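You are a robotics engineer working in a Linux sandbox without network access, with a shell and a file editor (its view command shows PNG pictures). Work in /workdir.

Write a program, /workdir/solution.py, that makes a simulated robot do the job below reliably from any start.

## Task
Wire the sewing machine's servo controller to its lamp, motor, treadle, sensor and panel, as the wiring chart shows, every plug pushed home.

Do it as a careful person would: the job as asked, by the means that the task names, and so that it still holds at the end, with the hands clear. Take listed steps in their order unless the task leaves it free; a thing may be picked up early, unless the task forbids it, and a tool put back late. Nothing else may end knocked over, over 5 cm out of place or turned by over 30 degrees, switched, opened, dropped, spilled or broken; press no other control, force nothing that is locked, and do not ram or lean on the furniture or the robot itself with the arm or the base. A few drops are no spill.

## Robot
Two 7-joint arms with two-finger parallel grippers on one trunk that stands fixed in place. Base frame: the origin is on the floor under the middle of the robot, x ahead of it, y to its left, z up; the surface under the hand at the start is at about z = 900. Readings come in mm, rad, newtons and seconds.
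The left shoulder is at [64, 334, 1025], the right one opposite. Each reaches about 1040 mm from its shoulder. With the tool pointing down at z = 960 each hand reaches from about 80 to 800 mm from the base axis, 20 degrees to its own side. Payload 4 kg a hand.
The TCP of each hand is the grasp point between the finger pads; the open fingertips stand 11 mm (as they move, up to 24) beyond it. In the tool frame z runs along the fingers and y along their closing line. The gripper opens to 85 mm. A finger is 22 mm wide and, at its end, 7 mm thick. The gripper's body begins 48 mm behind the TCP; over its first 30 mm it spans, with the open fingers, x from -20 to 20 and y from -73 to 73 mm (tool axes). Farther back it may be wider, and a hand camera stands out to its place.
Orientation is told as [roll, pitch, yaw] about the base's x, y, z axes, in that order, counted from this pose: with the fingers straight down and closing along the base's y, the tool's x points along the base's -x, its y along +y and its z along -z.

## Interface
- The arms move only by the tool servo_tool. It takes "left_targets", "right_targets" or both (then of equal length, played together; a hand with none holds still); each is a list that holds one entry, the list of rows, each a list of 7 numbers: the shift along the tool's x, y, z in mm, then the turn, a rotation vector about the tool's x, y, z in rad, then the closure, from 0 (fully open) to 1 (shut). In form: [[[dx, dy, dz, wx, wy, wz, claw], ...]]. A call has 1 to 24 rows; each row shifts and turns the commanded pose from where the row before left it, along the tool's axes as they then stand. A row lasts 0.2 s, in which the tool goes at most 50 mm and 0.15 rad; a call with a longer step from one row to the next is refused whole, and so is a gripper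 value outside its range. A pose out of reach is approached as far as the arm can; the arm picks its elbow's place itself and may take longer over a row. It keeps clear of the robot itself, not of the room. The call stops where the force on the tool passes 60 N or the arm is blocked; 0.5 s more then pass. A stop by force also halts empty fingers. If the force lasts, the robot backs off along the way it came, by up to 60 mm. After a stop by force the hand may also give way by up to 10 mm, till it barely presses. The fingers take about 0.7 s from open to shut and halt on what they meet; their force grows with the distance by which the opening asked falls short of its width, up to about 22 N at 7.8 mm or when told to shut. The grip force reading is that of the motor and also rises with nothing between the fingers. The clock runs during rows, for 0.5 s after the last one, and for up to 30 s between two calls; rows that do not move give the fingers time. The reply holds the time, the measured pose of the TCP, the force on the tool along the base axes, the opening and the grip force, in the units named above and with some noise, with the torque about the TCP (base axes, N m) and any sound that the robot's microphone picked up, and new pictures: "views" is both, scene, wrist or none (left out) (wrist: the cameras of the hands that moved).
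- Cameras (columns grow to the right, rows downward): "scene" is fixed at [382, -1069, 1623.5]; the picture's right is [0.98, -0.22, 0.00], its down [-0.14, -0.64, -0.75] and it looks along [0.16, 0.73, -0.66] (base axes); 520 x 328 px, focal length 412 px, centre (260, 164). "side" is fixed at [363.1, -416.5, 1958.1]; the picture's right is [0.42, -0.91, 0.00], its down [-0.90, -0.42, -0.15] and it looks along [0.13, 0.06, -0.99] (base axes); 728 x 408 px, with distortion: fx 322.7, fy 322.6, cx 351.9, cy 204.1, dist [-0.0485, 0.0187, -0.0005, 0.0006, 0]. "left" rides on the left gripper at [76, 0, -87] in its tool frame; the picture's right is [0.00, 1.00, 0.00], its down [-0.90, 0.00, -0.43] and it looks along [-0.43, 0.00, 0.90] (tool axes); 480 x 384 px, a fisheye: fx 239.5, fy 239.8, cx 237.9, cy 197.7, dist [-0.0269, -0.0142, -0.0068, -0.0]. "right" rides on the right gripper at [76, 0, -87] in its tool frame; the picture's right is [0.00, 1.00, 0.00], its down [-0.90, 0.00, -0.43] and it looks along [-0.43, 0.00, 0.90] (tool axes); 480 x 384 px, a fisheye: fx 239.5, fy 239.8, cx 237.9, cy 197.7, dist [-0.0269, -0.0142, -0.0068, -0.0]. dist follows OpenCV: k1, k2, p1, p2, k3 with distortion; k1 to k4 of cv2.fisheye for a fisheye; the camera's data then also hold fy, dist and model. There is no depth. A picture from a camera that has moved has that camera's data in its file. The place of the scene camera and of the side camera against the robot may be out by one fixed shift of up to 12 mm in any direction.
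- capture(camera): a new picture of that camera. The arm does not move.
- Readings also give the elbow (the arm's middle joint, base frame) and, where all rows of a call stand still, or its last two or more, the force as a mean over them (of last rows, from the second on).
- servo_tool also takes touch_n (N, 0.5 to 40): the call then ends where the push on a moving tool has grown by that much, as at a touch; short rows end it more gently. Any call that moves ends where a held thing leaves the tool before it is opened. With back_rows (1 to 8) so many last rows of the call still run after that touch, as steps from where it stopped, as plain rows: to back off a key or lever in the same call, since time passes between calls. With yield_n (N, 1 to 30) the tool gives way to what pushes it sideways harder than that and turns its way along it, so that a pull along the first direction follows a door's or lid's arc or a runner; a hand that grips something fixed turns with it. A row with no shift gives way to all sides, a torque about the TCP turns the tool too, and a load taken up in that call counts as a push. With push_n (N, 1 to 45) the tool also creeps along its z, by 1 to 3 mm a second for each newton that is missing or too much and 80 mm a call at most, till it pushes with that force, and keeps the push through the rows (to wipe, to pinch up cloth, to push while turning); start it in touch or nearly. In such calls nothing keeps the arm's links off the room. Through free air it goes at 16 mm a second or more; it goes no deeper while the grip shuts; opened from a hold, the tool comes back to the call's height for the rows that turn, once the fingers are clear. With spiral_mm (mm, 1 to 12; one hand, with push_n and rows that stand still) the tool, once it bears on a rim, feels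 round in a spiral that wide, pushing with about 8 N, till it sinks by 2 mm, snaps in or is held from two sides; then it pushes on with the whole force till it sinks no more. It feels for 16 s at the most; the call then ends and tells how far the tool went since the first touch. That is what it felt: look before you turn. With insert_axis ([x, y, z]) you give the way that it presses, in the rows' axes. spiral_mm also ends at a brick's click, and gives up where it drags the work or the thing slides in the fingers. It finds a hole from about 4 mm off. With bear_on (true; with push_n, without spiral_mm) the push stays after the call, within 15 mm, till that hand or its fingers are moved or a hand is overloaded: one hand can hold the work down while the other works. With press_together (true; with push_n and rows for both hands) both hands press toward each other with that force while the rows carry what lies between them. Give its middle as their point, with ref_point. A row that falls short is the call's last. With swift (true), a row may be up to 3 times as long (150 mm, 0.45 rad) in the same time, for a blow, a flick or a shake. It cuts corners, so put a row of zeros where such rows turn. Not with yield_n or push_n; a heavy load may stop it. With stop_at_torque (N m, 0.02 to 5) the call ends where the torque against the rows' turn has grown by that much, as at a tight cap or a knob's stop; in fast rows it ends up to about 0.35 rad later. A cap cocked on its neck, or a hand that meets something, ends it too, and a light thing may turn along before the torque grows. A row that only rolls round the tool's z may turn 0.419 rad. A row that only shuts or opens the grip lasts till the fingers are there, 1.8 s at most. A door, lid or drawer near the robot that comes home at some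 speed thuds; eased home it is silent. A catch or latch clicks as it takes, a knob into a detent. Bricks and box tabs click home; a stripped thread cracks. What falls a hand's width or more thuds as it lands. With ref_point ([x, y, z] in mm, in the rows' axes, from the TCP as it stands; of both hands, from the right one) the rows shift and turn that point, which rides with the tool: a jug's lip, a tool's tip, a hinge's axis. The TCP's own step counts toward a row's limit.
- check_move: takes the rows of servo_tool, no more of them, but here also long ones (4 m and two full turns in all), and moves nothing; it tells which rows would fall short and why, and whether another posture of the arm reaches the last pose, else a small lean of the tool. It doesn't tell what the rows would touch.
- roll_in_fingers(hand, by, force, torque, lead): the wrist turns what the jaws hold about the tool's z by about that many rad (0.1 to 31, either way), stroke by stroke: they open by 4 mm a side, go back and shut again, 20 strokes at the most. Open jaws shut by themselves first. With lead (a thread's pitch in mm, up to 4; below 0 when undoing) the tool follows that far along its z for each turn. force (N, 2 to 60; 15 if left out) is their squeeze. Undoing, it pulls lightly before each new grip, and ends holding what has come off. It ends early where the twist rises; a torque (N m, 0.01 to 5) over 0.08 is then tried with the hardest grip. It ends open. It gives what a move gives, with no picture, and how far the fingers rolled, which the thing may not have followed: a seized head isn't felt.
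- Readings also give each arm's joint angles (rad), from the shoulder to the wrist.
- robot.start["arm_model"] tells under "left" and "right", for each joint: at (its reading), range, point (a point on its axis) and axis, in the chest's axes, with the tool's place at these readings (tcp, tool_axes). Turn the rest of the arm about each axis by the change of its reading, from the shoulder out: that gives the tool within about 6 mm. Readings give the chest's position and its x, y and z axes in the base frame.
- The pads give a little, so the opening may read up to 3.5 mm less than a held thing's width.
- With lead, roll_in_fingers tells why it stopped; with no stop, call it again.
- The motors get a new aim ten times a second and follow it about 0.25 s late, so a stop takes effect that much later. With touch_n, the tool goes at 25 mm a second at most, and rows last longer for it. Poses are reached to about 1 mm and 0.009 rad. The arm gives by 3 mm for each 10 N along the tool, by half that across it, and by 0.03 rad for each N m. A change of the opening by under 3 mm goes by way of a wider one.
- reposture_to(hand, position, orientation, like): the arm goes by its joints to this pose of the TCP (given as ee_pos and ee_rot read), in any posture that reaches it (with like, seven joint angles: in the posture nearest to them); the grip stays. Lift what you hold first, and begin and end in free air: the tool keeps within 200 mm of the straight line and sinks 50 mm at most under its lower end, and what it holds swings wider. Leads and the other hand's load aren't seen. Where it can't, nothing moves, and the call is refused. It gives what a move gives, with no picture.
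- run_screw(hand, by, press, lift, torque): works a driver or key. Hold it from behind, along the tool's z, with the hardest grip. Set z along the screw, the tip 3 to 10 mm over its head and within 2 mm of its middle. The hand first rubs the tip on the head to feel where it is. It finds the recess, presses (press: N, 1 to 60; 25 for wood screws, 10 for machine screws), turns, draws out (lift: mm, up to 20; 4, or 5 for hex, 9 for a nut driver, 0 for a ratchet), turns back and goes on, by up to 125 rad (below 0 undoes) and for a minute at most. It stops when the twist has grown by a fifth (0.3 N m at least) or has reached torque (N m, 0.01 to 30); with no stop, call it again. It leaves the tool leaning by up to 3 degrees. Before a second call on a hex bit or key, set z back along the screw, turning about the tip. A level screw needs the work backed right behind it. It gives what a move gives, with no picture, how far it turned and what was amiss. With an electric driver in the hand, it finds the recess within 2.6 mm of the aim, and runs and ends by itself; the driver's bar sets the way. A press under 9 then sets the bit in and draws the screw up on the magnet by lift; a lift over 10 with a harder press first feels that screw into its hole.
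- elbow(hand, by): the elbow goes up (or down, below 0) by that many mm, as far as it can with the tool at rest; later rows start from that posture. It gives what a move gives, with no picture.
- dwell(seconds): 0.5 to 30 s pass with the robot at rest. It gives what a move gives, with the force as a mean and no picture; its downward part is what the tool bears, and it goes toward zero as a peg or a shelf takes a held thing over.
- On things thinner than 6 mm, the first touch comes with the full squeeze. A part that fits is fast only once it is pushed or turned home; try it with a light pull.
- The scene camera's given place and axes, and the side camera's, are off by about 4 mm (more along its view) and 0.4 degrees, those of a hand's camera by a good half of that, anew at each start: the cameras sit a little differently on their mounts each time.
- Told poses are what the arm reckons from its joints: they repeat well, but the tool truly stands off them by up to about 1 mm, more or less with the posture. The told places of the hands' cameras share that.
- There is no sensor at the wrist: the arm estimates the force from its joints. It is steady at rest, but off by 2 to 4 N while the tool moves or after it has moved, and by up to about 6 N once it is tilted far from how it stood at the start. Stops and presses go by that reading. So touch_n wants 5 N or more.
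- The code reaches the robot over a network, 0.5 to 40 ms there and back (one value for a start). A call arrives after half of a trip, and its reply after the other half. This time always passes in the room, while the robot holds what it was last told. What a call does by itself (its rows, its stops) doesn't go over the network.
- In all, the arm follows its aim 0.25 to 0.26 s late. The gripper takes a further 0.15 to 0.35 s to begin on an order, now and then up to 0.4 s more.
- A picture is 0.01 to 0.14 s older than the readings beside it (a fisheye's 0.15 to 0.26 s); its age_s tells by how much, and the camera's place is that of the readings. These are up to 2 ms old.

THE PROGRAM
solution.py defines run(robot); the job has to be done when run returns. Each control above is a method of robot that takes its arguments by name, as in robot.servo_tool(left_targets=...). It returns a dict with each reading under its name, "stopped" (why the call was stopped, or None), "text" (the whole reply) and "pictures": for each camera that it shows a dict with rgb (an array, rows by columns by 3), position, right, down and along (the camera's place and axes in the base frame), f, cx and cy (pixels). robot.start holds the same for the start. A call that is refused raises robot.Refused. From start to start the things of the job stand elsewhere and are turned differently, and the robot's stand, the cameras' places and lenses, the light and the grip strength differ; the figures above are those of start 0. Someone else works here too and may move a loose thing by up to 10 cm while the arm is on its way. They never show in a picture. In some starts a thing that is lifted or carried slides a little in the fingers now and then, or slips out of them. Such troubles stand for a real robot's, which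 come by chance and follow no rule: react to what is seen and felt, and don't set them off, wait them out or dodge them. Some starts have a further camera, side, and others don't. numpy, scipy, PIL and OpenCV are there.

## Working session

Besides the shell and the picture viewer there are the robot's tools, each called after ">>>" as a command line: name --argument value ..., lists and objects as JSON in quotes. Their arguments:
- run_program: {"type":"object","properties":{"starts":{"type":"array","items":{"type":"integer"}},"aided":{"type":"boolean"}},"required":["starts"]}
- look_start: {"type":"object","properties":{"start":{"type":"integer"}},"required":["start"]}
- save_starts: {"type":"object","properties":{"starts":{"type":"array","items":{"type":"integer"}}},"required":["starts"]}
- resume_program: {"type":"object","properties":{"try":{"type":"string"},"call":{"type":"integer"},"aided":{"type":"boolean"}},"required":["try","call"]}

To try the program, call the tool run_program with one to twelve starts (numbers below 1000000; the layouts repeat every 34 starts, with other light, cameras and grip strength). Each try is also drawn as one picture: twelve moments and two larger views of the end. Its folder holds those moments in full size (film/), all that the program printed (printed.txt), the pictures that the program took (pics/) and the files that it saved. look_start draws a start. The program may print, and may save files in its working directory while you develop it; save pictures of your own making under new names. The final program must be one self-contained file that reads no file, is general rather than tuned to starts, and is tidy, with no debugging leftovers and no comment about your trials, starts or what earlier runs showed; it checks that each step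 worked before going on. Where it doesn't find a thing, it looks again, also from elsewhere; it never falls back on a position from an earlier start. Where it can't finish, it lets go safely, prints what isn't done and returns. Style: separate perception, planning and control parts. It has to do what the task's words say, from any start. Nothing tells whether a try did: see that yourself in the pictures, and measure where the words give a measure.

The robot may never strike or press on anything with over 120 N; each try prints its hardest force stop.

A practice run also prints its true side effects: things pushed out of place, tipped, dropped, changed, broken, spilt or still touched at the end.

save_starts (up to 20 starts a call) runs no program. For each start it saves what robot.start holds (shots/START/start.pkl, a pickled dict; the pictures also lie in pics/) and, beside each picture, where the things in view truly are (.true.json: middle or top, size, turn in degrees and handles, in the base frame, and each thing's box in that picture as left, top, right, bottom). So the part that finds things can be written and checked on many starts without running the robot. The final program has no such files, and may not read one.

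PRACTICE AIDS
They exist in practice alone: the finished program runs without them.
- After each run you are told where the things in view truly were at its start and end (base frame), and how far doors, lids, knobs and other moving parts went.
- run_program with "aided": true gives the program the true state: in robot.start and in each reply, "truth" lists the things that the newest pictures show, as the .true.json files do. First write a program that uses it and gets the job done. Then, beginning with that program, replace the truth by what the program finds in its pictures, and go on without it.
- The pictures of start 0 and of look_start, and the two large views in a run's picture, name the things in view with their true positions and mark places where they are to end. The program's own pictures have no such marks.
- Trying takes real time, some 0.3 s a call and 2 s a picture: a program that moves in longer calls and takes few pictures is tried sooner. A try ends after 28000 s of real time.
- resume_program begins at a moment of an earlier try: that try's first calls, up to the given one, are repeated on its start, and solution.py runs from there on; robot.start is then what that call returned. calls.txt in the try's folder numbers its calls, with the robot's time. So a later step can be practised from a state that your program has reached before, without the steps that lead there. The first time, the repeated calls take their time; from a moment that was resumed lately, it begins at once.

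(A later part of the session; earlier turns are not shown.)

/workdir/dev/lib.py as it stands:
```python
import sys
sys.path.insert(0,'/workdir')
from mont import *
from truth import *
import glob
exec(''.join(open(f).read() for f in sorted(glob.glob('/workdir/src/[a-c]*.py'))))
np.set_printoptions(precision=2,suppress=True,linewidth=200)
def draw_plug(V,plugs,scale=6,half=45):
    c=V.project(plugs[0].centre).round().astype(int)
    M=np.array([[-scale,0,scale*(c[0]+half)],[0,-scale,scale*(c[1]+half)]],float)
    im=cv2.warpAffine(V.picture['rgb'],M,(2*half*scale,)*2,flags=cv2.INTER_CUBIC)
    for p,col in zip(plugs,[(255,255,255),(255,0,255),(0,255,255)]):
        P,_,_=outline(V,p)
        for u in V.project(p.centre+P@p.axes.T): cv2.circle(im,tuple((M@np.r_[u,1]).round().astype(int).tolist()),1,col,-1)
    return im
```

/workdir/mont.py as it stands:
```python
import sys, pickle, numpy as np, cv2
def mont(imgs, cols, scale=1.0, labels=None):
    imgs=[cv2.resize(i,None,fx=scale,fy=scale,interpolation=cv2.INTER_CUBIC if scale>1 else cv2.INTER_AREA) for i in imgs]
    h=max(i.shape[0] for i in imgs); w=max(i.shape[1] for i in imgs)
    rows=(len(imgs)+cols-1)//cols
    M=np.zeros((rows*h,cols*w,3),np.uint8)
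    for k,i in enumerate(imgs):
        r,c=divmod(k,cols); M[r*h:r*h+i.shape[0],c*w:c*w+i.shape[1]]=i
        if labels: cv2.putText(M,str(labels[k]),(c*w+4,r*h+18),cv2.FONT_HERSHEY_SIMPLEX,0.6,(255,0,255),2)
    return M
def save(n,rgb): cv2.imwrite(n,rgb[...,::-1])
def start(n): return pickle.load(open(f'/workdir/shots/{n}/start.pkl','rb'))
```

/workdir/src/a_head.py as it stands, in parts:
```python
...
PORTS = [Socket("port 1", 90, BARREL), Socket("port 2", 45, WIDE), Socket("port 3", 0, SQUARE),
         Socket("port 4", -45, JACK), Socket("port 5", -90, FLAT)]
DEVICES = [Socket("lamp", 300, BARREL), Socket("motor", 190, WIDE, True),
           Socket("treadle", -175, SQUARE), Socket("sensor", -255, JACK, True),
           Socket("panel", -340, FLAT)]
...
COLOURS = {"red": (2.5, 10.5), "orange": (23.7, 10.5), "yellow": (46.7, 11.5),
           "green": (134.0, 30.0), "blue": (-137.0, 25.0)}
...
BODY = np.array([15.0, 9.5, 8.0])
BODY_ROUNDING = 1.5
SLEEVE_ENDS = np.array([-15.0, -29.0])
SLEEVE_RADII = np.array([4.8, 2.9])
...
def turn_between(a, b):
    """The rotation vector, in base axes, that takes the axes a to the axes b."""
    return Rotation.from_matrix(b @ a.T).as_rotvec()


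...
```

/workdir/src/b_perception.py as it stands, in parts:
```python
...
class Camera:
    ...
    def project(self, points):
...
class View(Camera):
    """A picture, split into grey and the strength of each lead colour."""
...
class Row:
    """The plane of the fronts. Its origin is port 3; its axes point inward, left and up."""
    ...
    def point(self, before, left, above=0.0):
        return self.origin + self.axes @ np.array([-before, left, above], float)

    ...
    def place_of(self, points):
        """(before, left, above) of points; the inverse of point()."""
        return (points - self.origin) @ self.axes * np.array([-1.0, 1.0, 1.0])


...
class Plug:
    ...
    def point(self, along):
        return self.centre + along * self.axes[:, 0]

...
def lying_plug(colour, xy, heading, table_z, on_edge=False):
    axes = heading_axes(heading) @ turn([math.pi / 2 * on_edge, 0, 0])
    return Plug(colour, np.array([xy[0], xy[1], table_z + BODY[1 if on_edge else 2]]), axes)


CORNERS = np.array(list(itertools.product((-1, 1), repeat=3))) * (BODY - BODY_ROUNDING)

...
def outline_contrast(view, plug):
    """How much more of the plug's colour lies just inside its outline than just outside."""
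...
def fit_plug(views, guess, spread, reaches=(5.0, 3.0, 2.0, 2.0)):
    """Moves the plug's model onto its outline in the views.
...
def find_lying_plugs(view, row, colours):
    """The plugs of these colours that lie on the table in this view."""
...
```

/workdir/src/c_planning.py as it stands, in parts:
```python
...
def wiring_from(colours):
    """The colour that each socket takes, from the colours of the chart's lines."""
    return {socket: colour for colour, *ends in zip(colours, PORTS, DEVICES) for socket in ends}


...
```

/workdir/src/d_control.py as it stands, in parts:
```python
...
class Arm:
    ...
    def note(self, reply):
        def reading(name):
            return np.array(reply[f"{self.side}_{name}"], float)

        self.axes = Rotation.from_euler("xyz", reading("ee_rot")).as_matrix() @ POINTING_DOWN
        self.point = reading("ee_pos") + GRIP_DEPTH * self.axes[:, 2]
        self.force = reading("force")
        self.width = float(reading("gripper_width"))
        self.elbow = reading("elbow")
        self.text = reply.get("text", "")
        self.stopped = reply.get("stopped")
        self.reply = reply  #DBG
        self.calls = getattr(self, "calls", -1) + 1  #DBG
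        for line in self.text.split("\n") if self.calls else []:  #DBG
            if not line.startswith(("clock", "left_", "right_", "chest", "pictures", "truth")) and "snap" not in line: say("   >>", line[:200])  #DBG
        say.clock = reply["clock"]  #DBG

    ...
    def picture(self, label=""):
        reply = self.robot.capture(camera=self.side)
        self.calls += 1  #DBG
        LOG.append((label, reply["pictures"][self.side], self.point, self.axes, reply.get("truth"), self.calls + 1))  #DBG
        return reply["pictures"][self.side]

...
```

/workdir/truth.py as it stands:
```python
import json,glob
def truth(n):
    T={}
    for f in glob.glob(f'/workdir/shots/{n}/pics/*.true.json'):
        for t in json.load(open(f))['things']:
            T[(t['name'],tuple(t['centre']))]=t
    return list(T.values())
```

```bash
cd /workdir; sed -i 's/"pictures", "truth"))/"pictures", "truth", "right joints"))/' src/d_control.py; grep -v "joints allow" runs/010_start0/printed.txt | grep -v '^$' | cut -c1-220
```

```text
[  18.5 #2] ['yellow', 'red', 'green', 'orange', 'blue']
[  22.2 #2] elbow 0.29 -> 0.64 [0.1 0.  0.1]
[  35.3 #7] elbow 1.05 -> 0.66 [-0.4 -0.1 -0.1]
[  38.0 #8] elbow 0.91 -> 0.66 [0.4 0.1 1.1]
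calib [ 0.6  0.2 -4.4] [-0.   0.1 -0.1] Row(origin=array([ 644.2, -368. ,  947.2]), yaw=np.float64(0.0010997831267394473)) rms 0.32442869825045384 [4, 4, 5, 6, 6, 4]
[  43.6 #11] seen 10
[  43.6 #11] JOB red motor [164.6 270.  -39.3] -25
[  52.4 #11] elbow 0.24 -> 0.66 [ 0.2  0.3 -0.3]
[  57.5 #13] hover [479.7 -98.5 907.7] -25.9 0.99
[  62.9 #14] shut 19.2 [-1.3 -1.   1. ] [-0.8 -0.8  0.9] [ 0.2  0.2 -0.1] [-0.2  0.1  0.3] 0.87
[  69.6 #15] standoff 19.2 [ 0.5 -0.2 -0.4] [-0.1 -1.1 -0.6] 0.88 tip [ 0.5 -0.4  0.1]
[  69.6 #15] standoff 19.2 [ 3.  -0.2 -2.3] [ 0.1 -4.3 -0.8] 0.96 tip [ 2.9 -0.6 -0.4]
[  69.6 #15] socket [-0.   0.1  0.2] 0.91
[  73.5 #15] ready [-3.1  0.1 -0.7]
[  81.5 #15] push 10.1/0 7.9/1 7.2/3 5.8/6 5.2/8 3.9/12 1.2/10* 0.1/11 0.0/15 -0.1/19 [-19.1   0.    4.7] [0.1 0.2 0.2]
[  82.7 #15] relax [-1.4  4.2  0.4]
[  85.8 #16] seated [0.1 0.3 0.1] 1.0
[  87.0 #16] JOB red port 2 [190.9 215.8 -39.4] -27
[  90.8 #18] hover [ 472.5 -211.3  907.7] -42.2 0.95
[  95.4 #19] shut 19.2 [ 0.7 -2.6  1.7] [ 0.7 -2.7  1.8] [-0.6 -0.2 -0.1] [-0.3  0.2  0.1] 0.87
[ 103.4 #20] standoff 19.2 [ 0.3 -0.1 -0.5] [ 0.2 -0.6 -1.5] 0.88 tip [ 0.3 -0.8 -0.3]
[ 103.4 #20] standoff 19.2 [ 2.1 -0.1 -1.9] [-0.  -2.8 -1.3] 0.89 tip [ 2.1 -0.7 -0.7]
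[ 103.4 #20] socket [-0.   0.5 -0.3] 0.98
[ 108.0 #20] ready [-3.5  1.1  0.1]
[ 115.3 #20] push 10.3/-2 8.7/-1 8.0/1 6.6/4 5.5/6 4.6/9 1.6/6* 0.2/6 0.2/11 0.1/17 [-16.5  -1.2   3.9] [-0.1 -0.6  0.2]
[ 116.4 #20] relax [-1.3  0.4  0.7]
[ 119.5 #21] seated [-1.1  0.7 -0.2] 0.92
[ 120.7 #21] JOB yellow port 1 [ 76.1 113.2 -39.3] 179
[ 123.9 #21] elbow 1.10 -> 0.69 [ 0.1 -1.3  0. ]
[ 126.9 #21] elbow 0.97 -> 0.66 [-0.  -0.2 -0. ]
[ 129.9 #21] elbow 0.99 -> 0.64 [-0.2  0.5 -0.2]
[ 132.8 #21] elbow 0.91 -> 0.69 [ 0.1  0.5 -0.1]
[ 143.2 #23] hover [ 569.7 -256.6  907.8] 12.5 0.99
[ 148.5 #24] shut 18.8 [ 1.4  0.4 -0.5] [ 1.2  0.1 -0.2] [-1.   0.  -0.1] [ 0.2  0.1 -0.6] 0.81
[ 151.4 #24] elbow 0.36 -> 0.62 [-0.4 -0.1 -0.9]
[ 154.8 #25] standoff 19.2 [ 0.7 -0.4 -0.4] [-0.2 -0.4  0.4] 0.94 tip [ 0.7 -0.2 -0.2]
[ 154.8 #25] standoff 19.2 [ 3.  -0.2 -2.2] [-0.2 -3.2  0.9] 0.96 tip [ 3.   0.2 -0.8]
[ 154.8 #25] socket [ 0.  -0.2  0.5] 0.99
[ 158.6 #25] ready [-3.1  0.4  0.8]
[ 165.9 #25] push 10.1/1 9.4/1 7.7/2 6.0/4 5.5/6 4.3/8 1.8/8 0.2/9* 0.2/11 0.1/17 [-16.8  -0.9   4.3] [-0.1  0.  -0.2]
[ 167.1 #25] relax [-0.3 -0.3 -2.2]
[ 170.2 #26] seated [-0.   0.2 -0.1] 0.97
[ 171.4 #26] JOB yellow lamp [ 87.2 169.2 -39.4] 22
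[ 174.2 #28] hover [ 557.2 -199.1  907.7] 16.5 0.99
[ 178.7 #29] shut 19.2 [0.5 0.2 0.4] [1.1 0.3 1.1] [ 1.8 -0.5 -0. ] [-0.3 -0.1  1.8] 0.75
[ 181.0 #29]    >> heard: pop
[ 184.4 #30] standoff 19.2 [ 0.6 -0.3 -0.5] [-0.5  0.6 -0.5] 0.9 tip [ 0.6 -0.5 -0.8]
[ 184.4 #30] standoff 19.2 [ 3.  -0.4 -2.4] [-0.4 -2.1 -0.5] 0.93 tip [ 3.  -0.7 -1.5]
[ 184.4 #30] socket None 0.0
[ 188.2 #30] ready [-2.7  0.2 -0.1]
[ 197.8 #30] push 11.6/1 9.6/1 7.6/1 6.4/4 5.3/7 4.4/9 3.6/11 2.9/12 1.4/14 1.0/16 0.9/20 0.8/24 -0.1/25* [-24.9  -4.4   3.9] [0.1 0.4 0.3]
[ 199.1 #30] relax [-4.   0.9  0.1]
[ 202.2 #31] seated [-0.6 -1.9  0. ] 0.49
[ 203.4 #31] JOB green port 3 [124.4 -76.7 -39.4] -15
[ 208.2 #31] elbow 0.38 -> 0.66 [ 0.4  0.3 -0.1]
[ 211.4 #33] hover [ 519.  -447.   907.7] -17.5 1.0
[ 216.5 #34] shut 18.8 [ 2.2 -0.5  0.3] [ 1.1 -0.7  0. ] [-0.   0.1 -0.1] [ 0.1  0.2 -0.7] 0.74
[ 222.5 #35] standoff 19.2 [ 0.8  0.4 -0.4] [-0.2  0.5  0.6] 0.79 tip [ 0.8  0.7 -0.6]
[ 222.5 #35] standoff 19.2 [ 3.6  0.3 -2.5] [-0.1 -2.6  0.4] 0.93 tip [ 3.6  0.4 -1.3]
[ 222.5 #35] socket [-0.   0.3  0.2] 0.99
[ 226.3 #35] ready [-3.7  0.2 -0.4]
[ 235.1 #35] push 14.5/1 13.0/-0 11.0/-0 9.7/2 6.9/2 6.5/3 5.3/8 4.3/11 2.1/8 0.2/10* 0.0/13 0.0/16 [-16.4  -1.4   3.4] [-0.  -0.4 -0.7]
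[ 236.3 #35] relax [-1.5 -0.2 -0.4]
[ 239.3 #36] seated [-0.4 -0.1 -0.1] 0.9
[ 240.6 #36] JOB green treadle [ 156.6 -135.9  -39.4] -9
[ 244.7 #37] elbow 0.88 -> 0.67 [ 0.1 -0.3  0.1]
[ 246.2 #38] hover [ 534.3 -537.6  907.8] -38.3 0.99
[ 250.7 #39] shut 19.2 [ 1.7 -0.4  0.7] [2.2 0.  1.4] [-1.7 -0.3 -0.1] [ 0.2  0.2 -1.4] 0.81
[ 258.0 #40] standoff 18.8 [ 0.6  0.6 -0.5] [-0.3  0.1 -0. ] 0.87 tip [ 0.6  0.6 -0.5]
[ 258.0 #40] standoff 18.8 [ 3.1  0.7 -2.4] [-0.4 -2.7  0.5] 0.9 tip [ 3.   0.9 -1.2]
[ 258.0 #40] socket [-0.   0.7  0.4] 0.97
[ 261.8 #40] ready [-3.3  0.7 -0.1]
[ 271.4 #40] push 14.2/1 11.8/2 11.1/3 9.6/3 8.2/1 6.4/4 5.5/7 4.8/9 2.4/8 0.5/9* 0.5/13 0.4/17 [-17.    0.4   2.8] [-0.4 -0.6 -0.4]
[ 272.5 #40] relax [-1.2 -1.4  0.7]
[ 276.3 #41] seated [-0.2  0.4 -0.1] 0.96
[ 277.6 #41] JOB orange sensor [ 152.9 -249.9  -39.3] 15
[ 281.0 #42] elbow 1.03 -> 0.67 [-0.   0.1 -0. ]
[ 282.1 #43] hover [ 491.3 -617.7  907.8] 16.8 0.99
[ 290.4 #44] shut 19.2 [ 2.2 -0.1 -0.2] [ 2.   0.4 -0.5] [ 0.2  0.5 -0. ] [-0.4 -0.   1.2] 0.82
[ 297.3 #45] standoff 19.2 [ 0.2 -0.1 -0.3] [-0.3 -0.3  0.2] 0.9 tip [ 0.2 -0.  -0.2]
[ 297.3 #45] standoff 19.2 [ 2.  -0.3 -1.7] [ 0.1 -2.7 -0. ] 0.94 tip [ 2.  -0.3 -0.6]
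[ 297.3 #45] socket [-0.   0.1 -0.1] 0.95
[ 301.1 #45] ready [-3.2 -0.6 -0.2]
[ 309.9 #45] push 15.2/1 14.1/3 11.1/3 10.1/5 7.8/3 6.6/6 6.2/7 5.2/10 2.7/10 1.0/11* 0.9/15 1.0/16 [-16.5   3.7   3.8] [-1.   1.2  0.4]
[ 311.1 #45] relax [-2.   0.2 -1.3]
[ 314.1 #46] seated [-0.9  0.6  0.1] 1.0
[ 315.4 #46] JOB orange port 4 [ 169.4 -191.4  -39.4] 17
[ 318.7 #48] hover [ 487.3 -532.1  907.8] 55.7 0.99
[ 327.0 #49] shut 19.2 [0.4 1.4 0.1] [ 0.8  1.9 -1.1] [1.3 0.5 0. ] [0.2 0.  0.6] 0.85
[ 329.6 #49] elbow 1.00 -> 0.67 [ 0.6 -0.4 -1. ]
[ 335.7 #50] standoff 19.2 [-0.3 -0.2 -0.6] [ 0.3 -0.7 -0.4] 0.87 tip [-0.3 -0.4 -0.3]
[ 335.7 #50] standoff 19.2 [ 1.9  0.2 -2.3] [ 0.2 -3.4  0.7] 0.93 tip [ 1.9  0.5 -0.8]
[ 335.7 #50] socket [ 0.  -0.1 -0.1] 0.99
[ 339.6 #50] ready [-3.1 -0.4 -0.5]
[ 349.1 #50] push 15.3/-1 13.2/0 11.3/0 10.2/2 7.9/3 6.7/2 5.6/4 4.8/6 4.2/8 1.6/6 0.3/10* 0.4/13 0.2/17 [-17.1   1.3   3.3] [-0.2 -0.  -0.2]
[ 350.2 #50] relax [-0.8  1.3 -2.3]
[ 353.3 #51] seated [-0.5  0.  -0.1] 1.0
[ 354.8 #51] elbow 0.41 -> 0.60 [ 0.2  0.  -0.4]
[ 355.9 #51] JOB blue port 5 [149.9  35.6 -39.3] 13
[ 358.6 #53] hover [ 493.7 -335.2  907.7] 13.3 0.97
[ 366.8 #54] shut 18.8 [ 1.7 -0.9  0.3] [ 1.2 -0.7  0. ] [ 0.1  0.  -0.1] [-0.1  0.   0.4] 0.82
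[ 372.5 #55] standoff 18.8 [ 0.1  0.2 -0.6] [-0.3  0.2  0.6] 0.85 tip [ 0.1  0.4 -0.7]
[ 372.5 #55] standoff 18.8 [ 3.3 -0.  -3.1] [ 0.2 -3.6  0.3] 0.9 tip [ 3.2  0.1 -1.5]
[ 372.5 #55] socket [-0.   0.1 -0. ] 0.99
[ 376.4 #55] ready [-3.5 -0.2  0.4]
[ 383.7 #55] push 9.8/-0 8.7/2 7.3/4 6.9/6 5.4/7 4.7/10 1.1/8* 0.7/10 0.7/15 0.6/17 [-17.2   1.8   2.7] [-0.6  0.9  0.1]
[ 384.8 #55] relax [-0.2  0.1 -3. ]
[ 387.9 #56] seated [-0.2  0.2 -0.2] 1.0
[ 389.1 #56] JOB blue panel [115.   -4.4 -39.3] 37
[ 392.8 #58] hover [ 516.8 -356.3  907.7] 76.8 0.94
[ 397.3 #59] shut 18.8 [ 1.3  0.7 -0.8] [ 1.1  1.9 -0.7] [ 0.1  0.5 -0. ] [-0.1 -0.1  3.1] 0.78
[ 400.2 #59] elbow 1.11 -> 0.68 [ 0.2  0.1 -0.1]
[ 405.9 #60] standoff 19.2 [ 0.2  0.1 -0.5] [-0.1  2.4 -1.3] 0.86 tip [ 0.1 -0.4 -1.5]
[ 405.9 #60] standoff 19.2 [ 2.2 -0.1 -2. ] [ 0.3  1.1 -1.8] 0.94 tip [ 2.2 -0.8 -2.4]
[ 405.9 #60] socket [-0.   0.4 -0.9] 0.98
[ 409.7 #60] ready [-2.8  0.1  0.7]
[ 417.0 #60] push 9.8/2 8.5/0 7.5/2 6.5/5 5.4/8 4.5/11 3.9/13 0.5/9* 0.2/12 0.1/17 [-16.7   2.5   1.3] [-0.1  0.4  0.8]
[ 418.2 #60] relax [-3.7 -1.2 -0.6]
[ 421.2 #61] seated [-1.1  1.6 -0.1] 0.86
[ 430.1 #63] elbow 0.32 -> 0.64 [ 0.1 -0.2 -0.2]
open: []
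```

View /workdir/runs/010_start0/film.png

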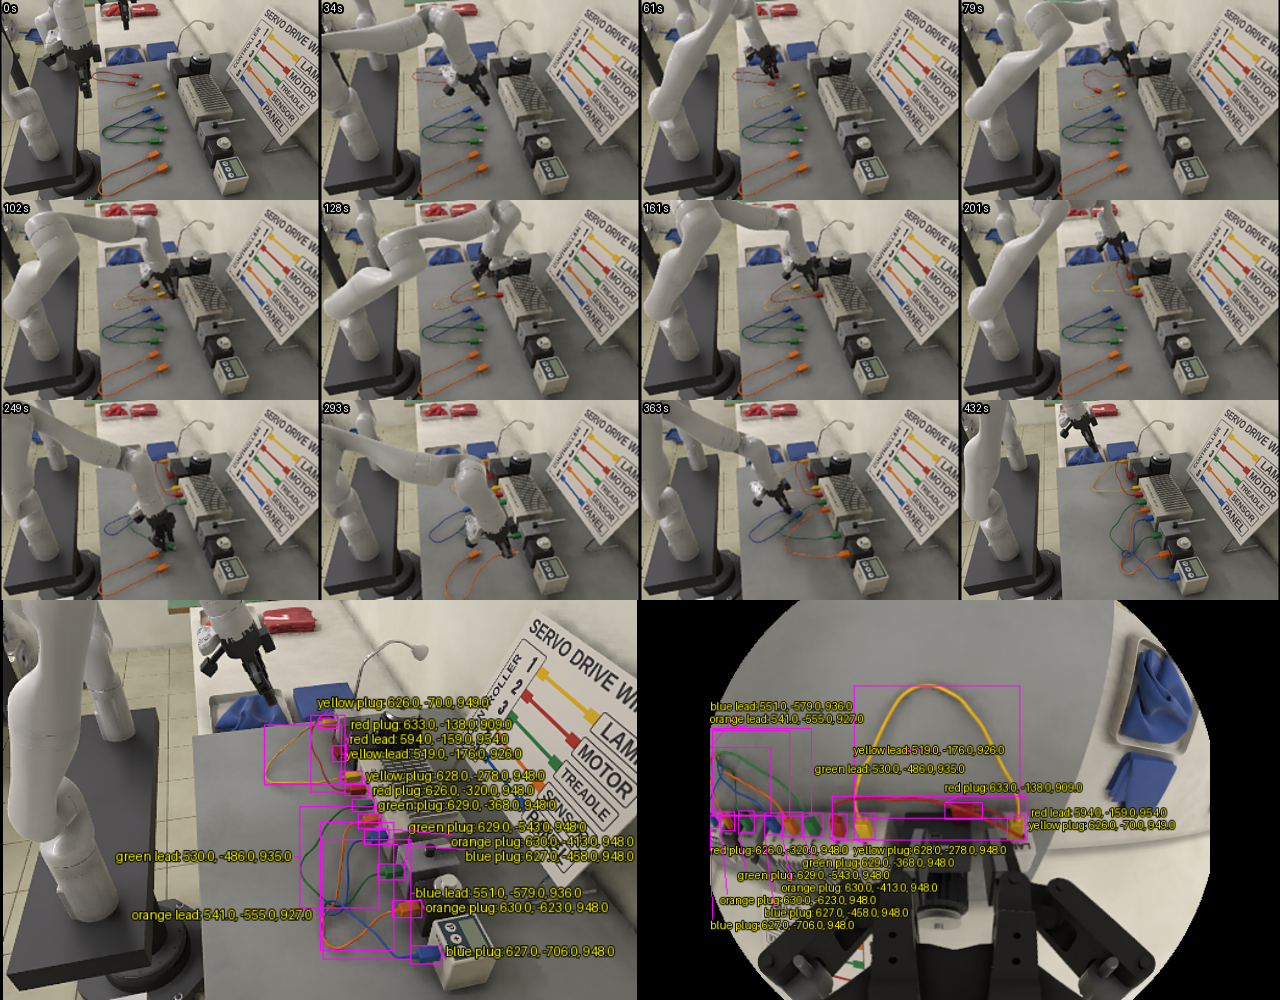

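```bash
cd /workdir; cat > dev/show.py <<'EOF'
import sys
from mont import *
run=sys.argv[1]; import glob
L=pickle.load(open(glob.glob(f'/workdir/runs/{run}*/log.pkl')[0],'rb'))['log']
idx=[]
for a in sys.argv[2].split(','):
    if '-' in a: i,j=a.split('-'); idx+=range(int(i),int(j)+1)
    elif a.isdigit(): idx.append(int(a))
    else: idx+=[i+1 for i,l in enumerate(L) if l[0]==a]
idx=[i for i in idx if i<=len(L)]
sc=float(sys.argv[3]) if len(sys.argv)>3 else 1.0
cols=int(sys.argv[4]) if len(sys.argv)>4 else 3
save('/workdir/v/a.png',mont([L[i-1][1]['rgb'][::-1,::-1] for i in idx],cols,sc,['%d %s c%d'%(i,L[i-1][0],L[i-1][5]) for i in idx]))
EOF
python dev/show.py 010 21-23,26-31 0.9
```

```text
(no output)
```

View /workdir/v/a.png

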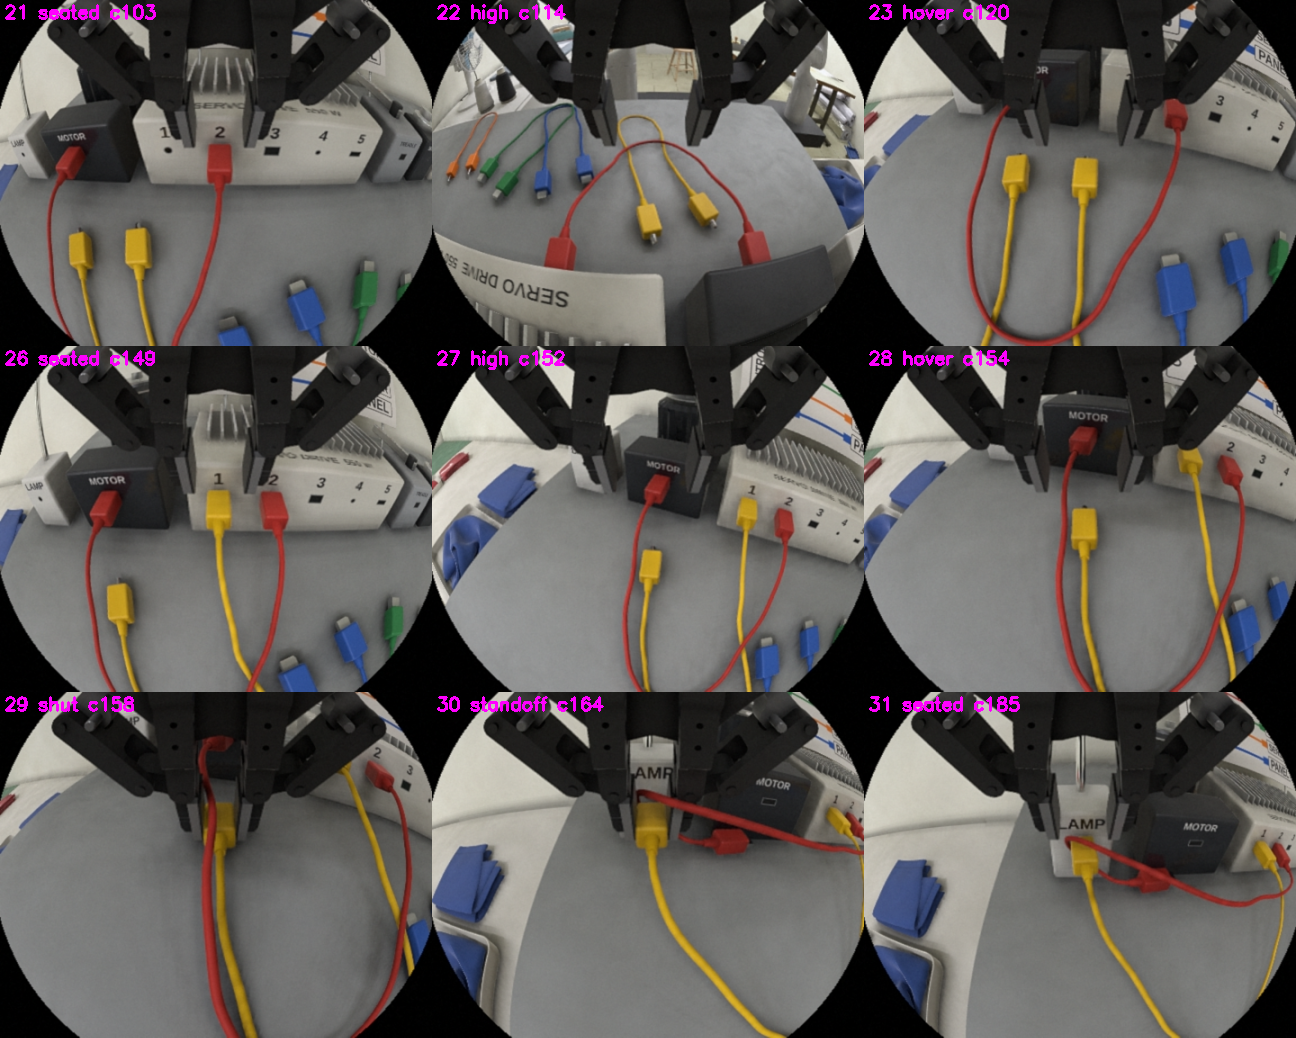

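```bash
cd /workdir; cat > dev/t_order.py <<'EOF'
from lib import *
import functools
def layout(n):
    T=[t for t in truth(n) if 'plug' in t['name']]
    P={}
    for t in T:
        h=np.radians(t['yaw']+90); P.setdefault(t['name'].split()[0],[]).append((np.array(t['centre'][:2]),h))
    return P
# rough row from the start's scene picture: use the leads' own lateral slots
import json
rows={}
for n in range(34):
    P=layout(n)
    ys={c:np.mean([p[0][1] for p in v]) for c,v in P.items()}
    xs={c:np.mean([p[0][0] for p in v]) for c,v in P.items()}
    cone=[t for t in truth(n) if 'cone' in t['name']]
    print(n,' '.join('%s(%d,%d,%d)'%(c[0],xs[c],ys[c],np.degrees(np.mean([p[1] for p in P[c]]))) for c in ('red','yellow','blue','green','orange') if c in P),[len(v) for v in P.values()], start(n)['left_ee_pos'][:2])
EOF
export PYTHONPATH=/workdir/dev:$PYTHONPATH; python dev/t_order.py
```

```text
0 r(465,-124,-26) y(561,-228,12) b(503,-362,17) g(504,-475,-13) o(484,-588,17) [2, 2, 2, 2, 2] [457.2, -51.9]
1 r(473,-53,-4) y(563,-147,-22) b(561,-262,2) g(570,-383,18) o(470,-437,-8) [2, 2, 2, 2, 2] [372.1, -56.0]
2 r(589,18,28) y(508,-152,32) b(599,-231,0) g(515,-375,11) o(557,-536,29) [2, 2, 2, 2, 2] [371.7, -60.6]
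3 r(493,11,-31) y(466,-117,-29) b(531,-176,6) g(475,-373,14) o(521,-543,31) [2, 2, 2, 2, 2] [368.9, -74.1]
4 r(431,-76,-29) y(477,-194,20) b(404,-305,-7) g(477,-438,18) o(480,-621,-5) [2, 2, 2, 2, 2] [374.0, -35.6]
5 r(471,-6,-7) y(449,-113,-7) b(472,-250,4) g(428,-374,-16) o(437,-502,28) [2, 2, 2, 2, 2] [459.5, -21.2]
6 r(416,-17,16) y(525,-147,-10) b(452,-262,14) g(494,-382,-9) o(462,-512,-12) [2, 2, 2, 2, 2] [371.4, -63.4]
7 r(553,47,5) y(550,-166,-22) b(513,-293,-17) g(599,-368,-2) o(547,-492,31) [2, 2, 2, 2, 2] [458.2, -35.9]
8 r(406,-72,3) y(452,-199,24) b(463,-322,-10) g(452,-466,-14) o(496,-607,-11) [2, 2, 2, 2, 2] [371.7, -57.5]
9 r(518,-3,2) y(569,-141,-25) b(502,-252,-23) g(543,-412,6) o(479,-489,29) [2, 2, 2, 2, 2] [459.8, -1.5]
10 r(499,-67,-24) y(455,-244,-6) b(542,-366,-8) g(501,-487,26) o(506,-614,5) [2, 2, 2, 2, 2] [372.6, -52.1]
11 r(514,-41,-13) y(461,-202,-14) b(525,-302,-12) g(481,-454,-38) o(491,-571,-7) [2, 2, 2, 2, 2] [458.2, -32.7]
12 r(563,-9,-6) y(563,-191,-26) b(543,-303,14) g(576,-435,18) o(533,-595,-17) [2, 2, 2, 2, 2] [459.2, -23.2]
13 r(548,-14,-17) y(530,-170,36) b(544,-378,29) g(558,-481,1) o(444,-474,-3) [2, 2, 2, 2, 2] [375.9, -5.2]
14 r(482,-29,29) y(461,-166,-2) b(454,-303,27) g(439,-441,23) o(448,-565,5) [2, 2, 2, 2, 2] [372.8, -49.6]
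15 r(420,-116,-4) y(541,-164,3) b(521,-281,28) g(443,-397,-26) o(533,-601,14) [2, 2, 2, 2, 2] [458.8, -39.1]
16 r(517,29,-4) y(516,-149,16) b(544,-259,-15) g(519,-367,12) o(508,-558,-17) [2, 2, 2, 2, 2] [459.4, -20.3]
17 r(482,-98,3) y(384,-217,2) b(473,-284,-6) g(452,-458,-21) o(423,-601,-6) [2, 2, 2, 2, 2] [368.8, -73.7]
18 r(551,26,-9) y(518,-117,-11) b(589,-252,8) g(549,-386,-16) o(551,-578,-22) [2, 2, 2, 2, 2] [372.2, -52.8]
19 r(389,-18,6) y(406,-157,-13) b(479,-246,-11) g(484,-392,-7) o(414,-556,22) [2, 2, 2, 2, 2] [371.0, -62.0]
20 r(448,42,29) y(478,-119,-3) b(468,-282,18) g(395,-366,-6) o(388,-489,-20) [2, 2, 2, 2, 2] [459.7, -8.0]
21 r(592,-3,0) y(570,-144,35) b(502,-228,-22) g(489,-386,-23) o(546,-571,-17) [2, 2, 2, 2, 2] [459.1, -15.9]
22 r(593,-39,-21) y(530,-156,-28) b(582,-253,-13) g(527,-416,-14) o(548,-579,1) [2, 2, 2, 2, 2] [376.0, -12.7]
23 r(496,-25,6) y(461,-142,-24) b(534,-232,16) g(521,-409,20) o(438,-525,-14) [2, 2, 2, 2, 2] [459.2, -14.6]
24 r(523,-9,-28) y(560,-118,22) b(569,-287,-21) g(526,-403,-21) o(600,-592,1) [2, 2, 2, 2, 2] [371.6, -59.6]
25 r(586,3,3) y(573,-115,9) b(530,-298,3) g(549,-420,18) o(552,-568,-23) [2, 2, 2, 2, 2] [372.6, -52.5]
26 r(530,48,-25) y(503,-164,29) b(453,-307,14) g(489,-422,10) o(457,-558,1) [2, 2, 2, 2, 2] [459.3, -29.4]
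27 r(546,15,32) y(503,-162,0) b(516,-258,-1) g(490,-375,-19) o(492,-531,-22) [2, 2, 2, 2, 2] [459.1, -28.2]
28 r(452,-6,8) y(457,-136,31) b(431,-256,-19) g(437,-392,20) o(374,-498,-6) [2, 2, 2, 2, 2] [458.6, -18.5]
29 r(520,3,4) y(497,-118,11) b(459,-252,8) g(517,-371,-13) o(433,-539,29) [2, 2, 2, 2, 2] [457.7, -45.5]
30 r(522,18,32) y(443,-138,20) b(526,-297,-10) g(488,-410,34) o(480,-520,7) [2, 2, 2, 2, 2] [458.6, -33.5]
31 r(524,37,19) y(555,-149,-14) b(544,-263,3) g(553,-377,-3) o(512,-526,-2) [2, 2, 2, 2, 2] [372.0, -55.8]
32 r(586,51,19) y(494,-146,-11) b(588,-235,-12) g(541,-402,-1) o(455,-492,26) [2, 2, 2, 2, 2] [459.6, -14.8]
33 r(588,16,-12) y(509,-157,18) b(529,-279,22) g(561,-421,-5) o(469,-429,3) [2, 2, 2, 2, 2] [458.8, -30.8]
```

```bash
cd /workdir; cat > dev/t_order.py <<'EOF'
from lib import *
import functools
def layout(n):
    T=[t for t in truth(n) if 'plug' in t['name']]
    P=[lying_plug(t['name'].split()[0],t['centre'][:2],np.radians(t['yaw']+90),900) for t in T]
    x=min([f for f in (545,595,645) if f>=max(p.centre[0] for p in P)+35] or [645])
    m=np.mean([p.centre[1] for p in P])-12
    y=min((-268,-318,-368),key=lambda v:abs(v-m))
    return P,Row(np.array([x,y,947.3]))
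LEN=385
def curve(a,b):
    t=np.linspace(0,1,40)[:,None]
    pa,pb=a.point(-29)[:2],b.point(-29)[:2]
    for h in np.arange(20,400,10):
        c=(1-t)**3*pa+3*(1-t)**2*t*a.point(-29-h)[:2]+3*(1-t)*t**2*b.point(-29-h)[:2]+t**3*pb
        if np.linalg.norm(np.diff(c,axis=0),axis=1).sum()>=LEN: break
    return c
def block(c,p):
    d=min(np.linalg.norm(c-p.point(s)[:2],axis=1).min() for s in (-8,15))
    return 1/(1+(d/28)**4)
W=wiring_from(['yellow','red','green','orange','blue'])
tot=[]
for n in range(34):
    P,row=layout(n)
    cols=['red','yellow','green','orange','blue']
    own={c:sorted([p for p in P if p.colour==c],key=lambda p:p.centre[1]) for c in cols}
    socks={c:sorted([s for s in W if W[s]==c],key=lambda s:s.left) for c in cols}
    seat=lambda s:Plug('',row.point(15,s.left),row.axes)
    B={}
    for c in cols:
        for st in [None,(0,0),(1,1),(0,1),(1,0),'done']:
            cv=None if st is None else curve(*map(seat,socks[c])) if st=='done' else curve(own[c][1-st[0]],seat(socks[c][st[1]]))
            for c2 in cols:
                for i in (0,1): B[c,st,c2,i]=0 if cv is None or (c==c2 and (st=='done' or st[0]==i)) else block(cv[20:] if c==c2 else cv,own[c2][i])
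    def solve(inter,cross,fixed=False):
        @functools.cache
        def f(state):
            best=(0,()) if all(s=='done' for s in state) else (99,())
            half=[k for k,s in enumerate(state) if s not in (None,'done')]
            for k,s in enumerate(state):
                if s=='done' or (half and not inter and k not in half): continue
                if fixed and any(x!='done' for x in state[:k]): continue
                for i,j in ([(0,0),(1,1)]+[(0,1),(1,0)]*cross if s is None else [(1-s[0],1-s[1])]):
                    c=sum(B[cols[m],state[m],cols[k],i] for m in range(5))
                    r=f(state[:k]+((i,j) if s is None else 'done',)+state[k+1:])
                    if c+r[0]<best[0]: best=(c+r[0],(cols[k][0]+str(i)+str(j),)+r[1])
            return best
        return f((None,)*5)
    r=[solve(0,0,True),solve(0,0),solve(1,0),solve(1,1)]
    tot.append([x[0] for x in r]); print(n,np.array(tot[-1]),' '.join(r[1][1]),'|',' '.join(r[2][1]))
print(np.mean(tot,0))
c=curve(seat(PORTS[0]),seat(DEVICES[0])); print(row.origin[0]-c[:,0].min())
EOF
export PYTHONPATH=/workdir/dev:$PYTHONPATH; python dev/t_order.py
```

```text
0 [3.43 2.62 2.47 1.8 ] g11 g00 o11 o00 b00 b11 r00 r11 y11 y00 | g00 o00 b00 g11 o11 b11 r00 r11 y11 y00
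1 [4.25 2.4  1.89 1.45] o11 o00 g11 g00 b00 b11 r00 r11 y11 y00 | o00 b00 o11 b11 r00 r11 y11 y00 g11 g00
2 [3.55 1.98 1.17 0.94] g11 g00 o11 o00 b00 b11 r00 r11 y11 y00 | g00 b00 g11 b11 r11 y11 y00 o11 o00 r00
3 [3.18 1.26 1.15 0.46] g11 g00 o11 o00 b00 b11 r00 r11 y11 y00 | g11 g00 o11 o00 b00 b11 y00 r00 r11 y11
4 [2.79 1.75 1.01 0.79] g11 g00 o11 o00 b00 b11 r00 r11 y11 y00 | o11 o00 g00 b00 g11 b11 y00 r00 r11 y11
5 [4.06 2.82 2.53 1.09] g11 g00 o11 o00 b00 b11 y11 y00 r00 r11 | g11 o11 o00 g00 b00 b11 y11 y00 r00 r11
6 [2.65 1.8  1.29 1.15] g11 g00 o11 o00 b00 b11 r00 r11 y11 y00 | o11 g00 o00 b00 g11 b11 y00 r00 r11 y11
7 [4.34 2.6  1.57 0.8 ] b00 b11 r00 r11 y11 y00 o11 o00 g11 g00 | b00 b11 y00 g11 o11 o00 g00 r00 r11 y11
8 [4.43 2.29 1.05 0.92] g11 g00 b00 b11 y11 y00 o11 o00 r00 r11 | g11 o11 g00 o00 b00 b11 y00 r00 y11 r11
9 [3.1  1.89 1.84 1.07] o11 o00 b00 b11 r00 r11 y11 y00 g11 g00 | o11 o00 g00 b00 b11 r00 r11 y11 y00 g11
10 [4.19 2.37 2.06 1.67] g11 g00 b00 b11 r00 r11 y11 y00 o11 o00 | g11 g00 b00 b11 y00 r00 r11 y11 o11 o00
11 [3.8  2.62 1.98 1.25] g11 g00 o11 o00 b00 b11 r00 r11 y11 y00 | g11 o11 g00 o00 b00 b11 r11 y11 y00 r00
12 [3.05 1.89 1.3  0.93] g11 g00 o11 o00 b00 b11 r00 r11 y11 y00 | o11 o00 g00 b00 g11 b11 y00 r00 y11 r11
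13 [4.13 2.39 1.62 1.61] o11 o00 b00 b11 y11 y00 g11 g00 r00 r11 | o00 b00 b11 y00 o11 r00 y11 r11 g11 g00
14 [3.9  2.59 2.35 1.44] b00 b11 r00 r11 y11 y00 g11 g00 o11 o00 | g00 b00 b11 y00 g11 r00 y11 r11 o11 o00
15 [4.34 2.19 1.7  1.01] g11 g00 o11 o00 b00 b11 r00 r11 y11 y00 | g00 b00 b11 g11 r00 y11 r11 y00 o11 o00
16 [3.4  2.28 2.   0.8 ] g11 g00 o11 o00 b00 b11 r00 r11 y11 y00 | g00 b00 b11 y00 g11 r00 r11 y11 o11 o00
17 [3.58 1.45 1.18 0.55] g11 g00 o11 o00 b00 b11 y11 y00 r00 r11 | g11 o11 g00 o00 b00 b11 y00 r00 r11 y11
18 [3.81 2.6  2.36 1.42] g11 g00 o11 o00 b00 b11 r00 r11 y11 y00 | g11 g00 o11 o00 b00 b11 y00 r00 y11 r11
19 [3.78 2.51 1.49 1.36] g11 g00 o11 o00 b00 b11 r00 r11 y11 y00 | g00 b00 g11 o11 o00 b11 y00 r00 r11 y11
20 [4.03 3.49 1.77 1.66] g11 g00 o11 o00 b00 b11 r00 r11 y11 y00 | g00 o00 b00 b11 y00 g11 r00 y11 r11 o11
21 [2.58 1.27 1.24 0.91] g11 g00 o11 o00 b00 b11 r00 r11 y11 y00 | g11 g00 o11 o00 b00 b11 y00 r00 r11 y11
22 [3.82 1.54 1.45 0.52] g11 g00 o11 o00 b00 b11 y11 y00 r00 r11 | g11 g00 o11 o00 b00 b11 y00 r00 r11 y11
23 [4.   1.98 1.79 1.07] o11 o00 b00 b11 r00 r11 y11 y00 g11 g00 | b00 o11 o00 b11 y00 r00 r11 y11 g11 g00
24 [4.01 2.41 0.88 0.71] g11 g00 o11 o00 b00 b11 r00 r11 y00 y11 | g00 b00 b11 g11 r00 y00 r11 y11 o11 o00
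25 [3.34 3.1  2.96 1.24] b00 b11 r00 r11 y11 y00 g11 g00 o11 o00 | b11 y00 g11 g00 o00 b00 r00 r11 y11 o11
26 [2.84 2.81 2.47 1.49] g11 g00 o11 o00 b00 b11 r00 r11 y11 y00 | b11 y00 g11 g00 o11 o00 b00 r00 r11 y11
27 [3.68 2.65 1.81 1.28] g11 g00 o11 o00 b00 b11 r00 r11 y11 y00 | g11 g00 b00 o11 o00 b11 y00 r00 r11 y11
28 [3.53 2.45 2.14 1.31] g11 g00 o11 o00 b00 b11 r00 r11 y11 y00 | g11 g00 b00 o11 o00 b11 y00 r00 r11 y11
29 [3.36 2.25 1.36 0.46] g11 g00 o11 o00 b00 b11 r00 r11 y11 y00 | g00 b00 g11 o11 o00 b11 y00 r00 r11 y11
30 [3.68 3.36 2.76 1.96] b00 b11 r00 r11 y11 y00 g11 g00 o11 o00 | g00 o00 b00 b11 y00 g11 r00 r11 y11 o11
31 [3.23 2.2  1.75 0.86] g11 g00 o11 o00 b00 b11 r00 r11 y11 y00 | g00 b00 g11 o11 o00 b11 y00 r00 y11 r11
32 [4.34 2.39 2.05 1.3 ] g11 g00 o11 o00 b00 b11 y11 y00 r00 r11 | g00 b00 g11 o11 o00 b11 y00 r00 r11 y11
33 [4.83 2.65 1.77 1.13] o11 o00 b00 b11 r00 r11 y11 y00 g11 g00 | o00 b00 b11 r11 y11 y00 o11 g11 g00 r00
[3.68 2.32 1.77 1.13]
186.40631163708088
```

```bash
cd /workdir; cat >> dev/lib.py <<'EOF'
def load(run):
    D=pickle.load(open(glob.glob(f'/workdir/runs/{run}*/log.pkl')[0],'rb'))
    return D['log'],Row(*D['row']),D['mount']
EOF
cat > dev/t_bias.py <<'EOF'
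from lib import *
import lib
L,row,mount=load('010')
cols='red red yellow yellow green green orange orange blue blue'.split()
idx=[i for i,l in enumerate(L) if l[0]=='shut']
Vs={i:View(L[i][1],mount) for k in idx for i in (k-2,k-1,k,k+1,k+2)}
base=BODY.copy()
for dims in ([15,9.5,8],[15,9.3,8],[15,9.2,7.8],[15.3,9.3,8]):
  for rnd in (1.5,2.2):
    BODY[:]=dims; lib.BODY_ROUNDING=rnd; lib.CORNERS=np.array(list(itertools.product((-1, 1), repeat=3))) * (BODY - rnd)
    o=[];o2=[]
    for c,k in zip(cols,idx):
        if k==28: continue
        g=lying_plug(c,L[k][2][:2]+1.5*-L[k][3][:2,0]/0.94,math.atan2(-L[k][3][1,0],-L[k][3][0,0]),row.table_z); g.centre[2]=row.table_z+8
        h=fit_plug([Vs[k-1]],g,[5,5,.2,.01,.01,.3]); hl=fit_plug([Vs[k-1]],h,[5,5,5,.01,.2,.3])
        t=fit_plug([Vs[k]],g,[3, 3, 0.2, 0.02, 0.01, 0.1])
        l=fit_plug([Vs[k]],t,[5,1,5,.02,.2,.03])
        o.append([*((l.centre-t.centre)@t.axes),np.degrees(turn_between(t.axes,l.axes)@t.axes)[1],t.support,l.support])
        o2.append([*((hl.centre-h.centre)@t.axes),np.degrees(turn_between(h.axes,hl.axes)@t.axes)[1],h.support,hl.support])
    print(dims,rnd,np.mean(o,0),np.std(o,0),'hover',np.mean(o2,0))
EOF
export PYTHONPATH=/workdir/dev:$PYTHONPATH; python dev/t_bias.py
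```

```text
[15, 9.5, 8] 1.5 [ 2.5  -0.11 -1.83 -2.08  0.81  0.92] [0.96 0.2  0.87 1.78 0.03 0.04] hover [ 2.18 -0.07 -2.73 -6.24  0.97  0.98]
[15, 9.5, 8] 2.2 [ 1.34 -0.02 -1.31 -3.53  0.83  0.9 ] [0.86 0.12 0.74 1.96 0.03 0.04] hover [ 1.41 -0.03 -2.01 -5.95  0.96  0.97]
[15, 9.3, 8] 1.5 [ 0.94 -0.01 -0.65 -0.33  0.89  0.92] [0.83 0.09 0.78 1.69 0.08 0.05] hover [ 0.49 -0.   -0.71 -2.32  0.99  0.99]
[15, 9.3, 8] 2.2 [ 0.07  0.08 -0.3  -1.88  0.89  0.92] [1.01 0.14 0.84 1.96 0.08 0.05] hover [-0.71  0.02  0.1  -4.94  0.97  0.96]
[15, 9.2, 7.8] 1.5 [ 0.08  0.05 -0.1  -0.53  0.9   0.93] [0.93 0.13 0.78 1.61 0.09 0.06] hover [-0.74  0.01  0.52 -1.82  0.99  0.99]
[15, 9.2, 7.8] 2.2 [-1.07  0.05  0.27 -2.29  0.88  0.89] [0.67 0.07 0.49 1.52 0.07 0.08] hover [-1.94  0.02  1.29 -4.46  0.96  0.95]
[15.3, 9.3, 8] 1.5 [ 1.31 -0.07 -0.7   0.76  0.88  0.93] [0.76 0.12 0.71 1.59 0.08 0.05] hover [ 0.82 -0.01 -0.75  0.45  0.98  1.  ]
[15.3, 9.3, 8] 2.2 [ 0.38  0.06 -0.33 -0.77  0.91  0.93] [0.94 0.14 0.84 1.99 0.09 0.05] hover [-0.13  0.01 -0.12 -2.12  0.99  0.99]
```

```bash
cd /workdir; python - <<'EOF'
s=open('src/a_head.py').read()
s=s.replace("BODY_ROUNDING = 1.5\n","BODY_OUTLINE = np.array([15.15, 9.25, 7.9])     # the half sizes as the body's colour shows them\nBODY_ROUNDING = 1.6\n")
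open('src/a_head.py','w').write(s)
s=open('src/b_perception.py').read()
s=s.replace("* (BODY - BODY_ROUNDING)","* (BODY_OUTLINE - BODY_ROUNDING)")
open('src/b_perception.py','w').write(s)
EOF
cat > dev/t1.py <<'EOF'
from lib import *
L,row,mount=load('010')
ims=[]
for k in (2,6,10):
    V=View(L[k][1],mount); P=find_lying_plugs(V,row,COLOURS)
    print(k,[(p.colour[0],row.place_of(p.centre)[:2].round().tolist(),round(np.degrees(p.heading)),round(p.support,2),round(outline_contrast(V,p),2)) for p in P])
    im=cv2.resize(V.picture['rgb'],None,fx=1.5,fy=1.5,interpolation=cv2.INTER_CUBIC)
    for p in P:
        a,b=(V.project(p.point(s))*1.5+.25 for s in (0,30)); cv2.line(im,tuple(a.round().astype(int).tolist()),tuple(b.round().astype(int).tolist()),(255,0,255),1)
    ims.append(im[::-1,::-1])
save('v/a.png',mont(ims,2))
EOF
export PYTHONPATH=/workdir/dev:$PYTHONPATH; python dev/t1.py
```

```text
2 [('r', [164.0, 270.0], -26, 1.0, np.float64(1.0)), ('r', [191.0, 217.0], -26, 1.0, np.float64(1.0)), ('y', [76.0, 112.0], 12, 1.0, np.float64(0.99)), ('y', [88.0, 170.0], 12, 1.0, np.float64(0.99)), ('g', [126.0, -78.0], -19, 1.0, np.float64(0.89)), ('g', [156.0, -134.0], -11, 0.99, np.float64(0.87)), ('b', [128.0, -18.0], 15, 1.0, np.float64(0.99)), ('b', [152.0, 33.0], 17, 1.0, np.float64(0.99))]
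6 [('r', [165.0, 270.0], -26, 1.0, np.float64(0.99)), ('r', [192.0, 216.0], -26, 1.0, np.float64(1.0)), ('o', [153.0, -249.0], 15, 1.0, np.float64(0.95)), ('o', [170.0, -192.0], 16, 1.0, np.float64(0.96)), ('y', [76.0, 110.0], 11, 0.68, np.float64(0.99)), ('y', [89.0, 169.0], 13, 1.0, np.float64(0.99)), ('g', [126.0, -79.0], -18, 0.99, np.float64(0.99)), ('g', [157.0, -135.0], -9, 1.0, np.float64(0.99)), ('b', [128.0, -19.0], 15, 0.99, np.float64(1.0)), ('b', [152.0, 32.0], 19, 1.0, np.float64(1.0))]
10 [('o', [153.0, -248.0], 16, 1.0, np.float64(0.99)), ('o', [170.0, -191.0], 17, 1.0, np.float64(0.97)), ('y', [76.0, 114.0], 12, 1.0, np.float64(0.93)), ('g', [126.0, -78.0], -18, 1.0, np.float64(0.97)), ('g', [156.0, -135.0], -9, 0.96, np.float64(0.95)), ('b', [128.0, -18.0], 15, 0.99, np.float64(1.0)), ('b', [152.0, 34.0], 17, 1.0, np.float64(0.99))]
```

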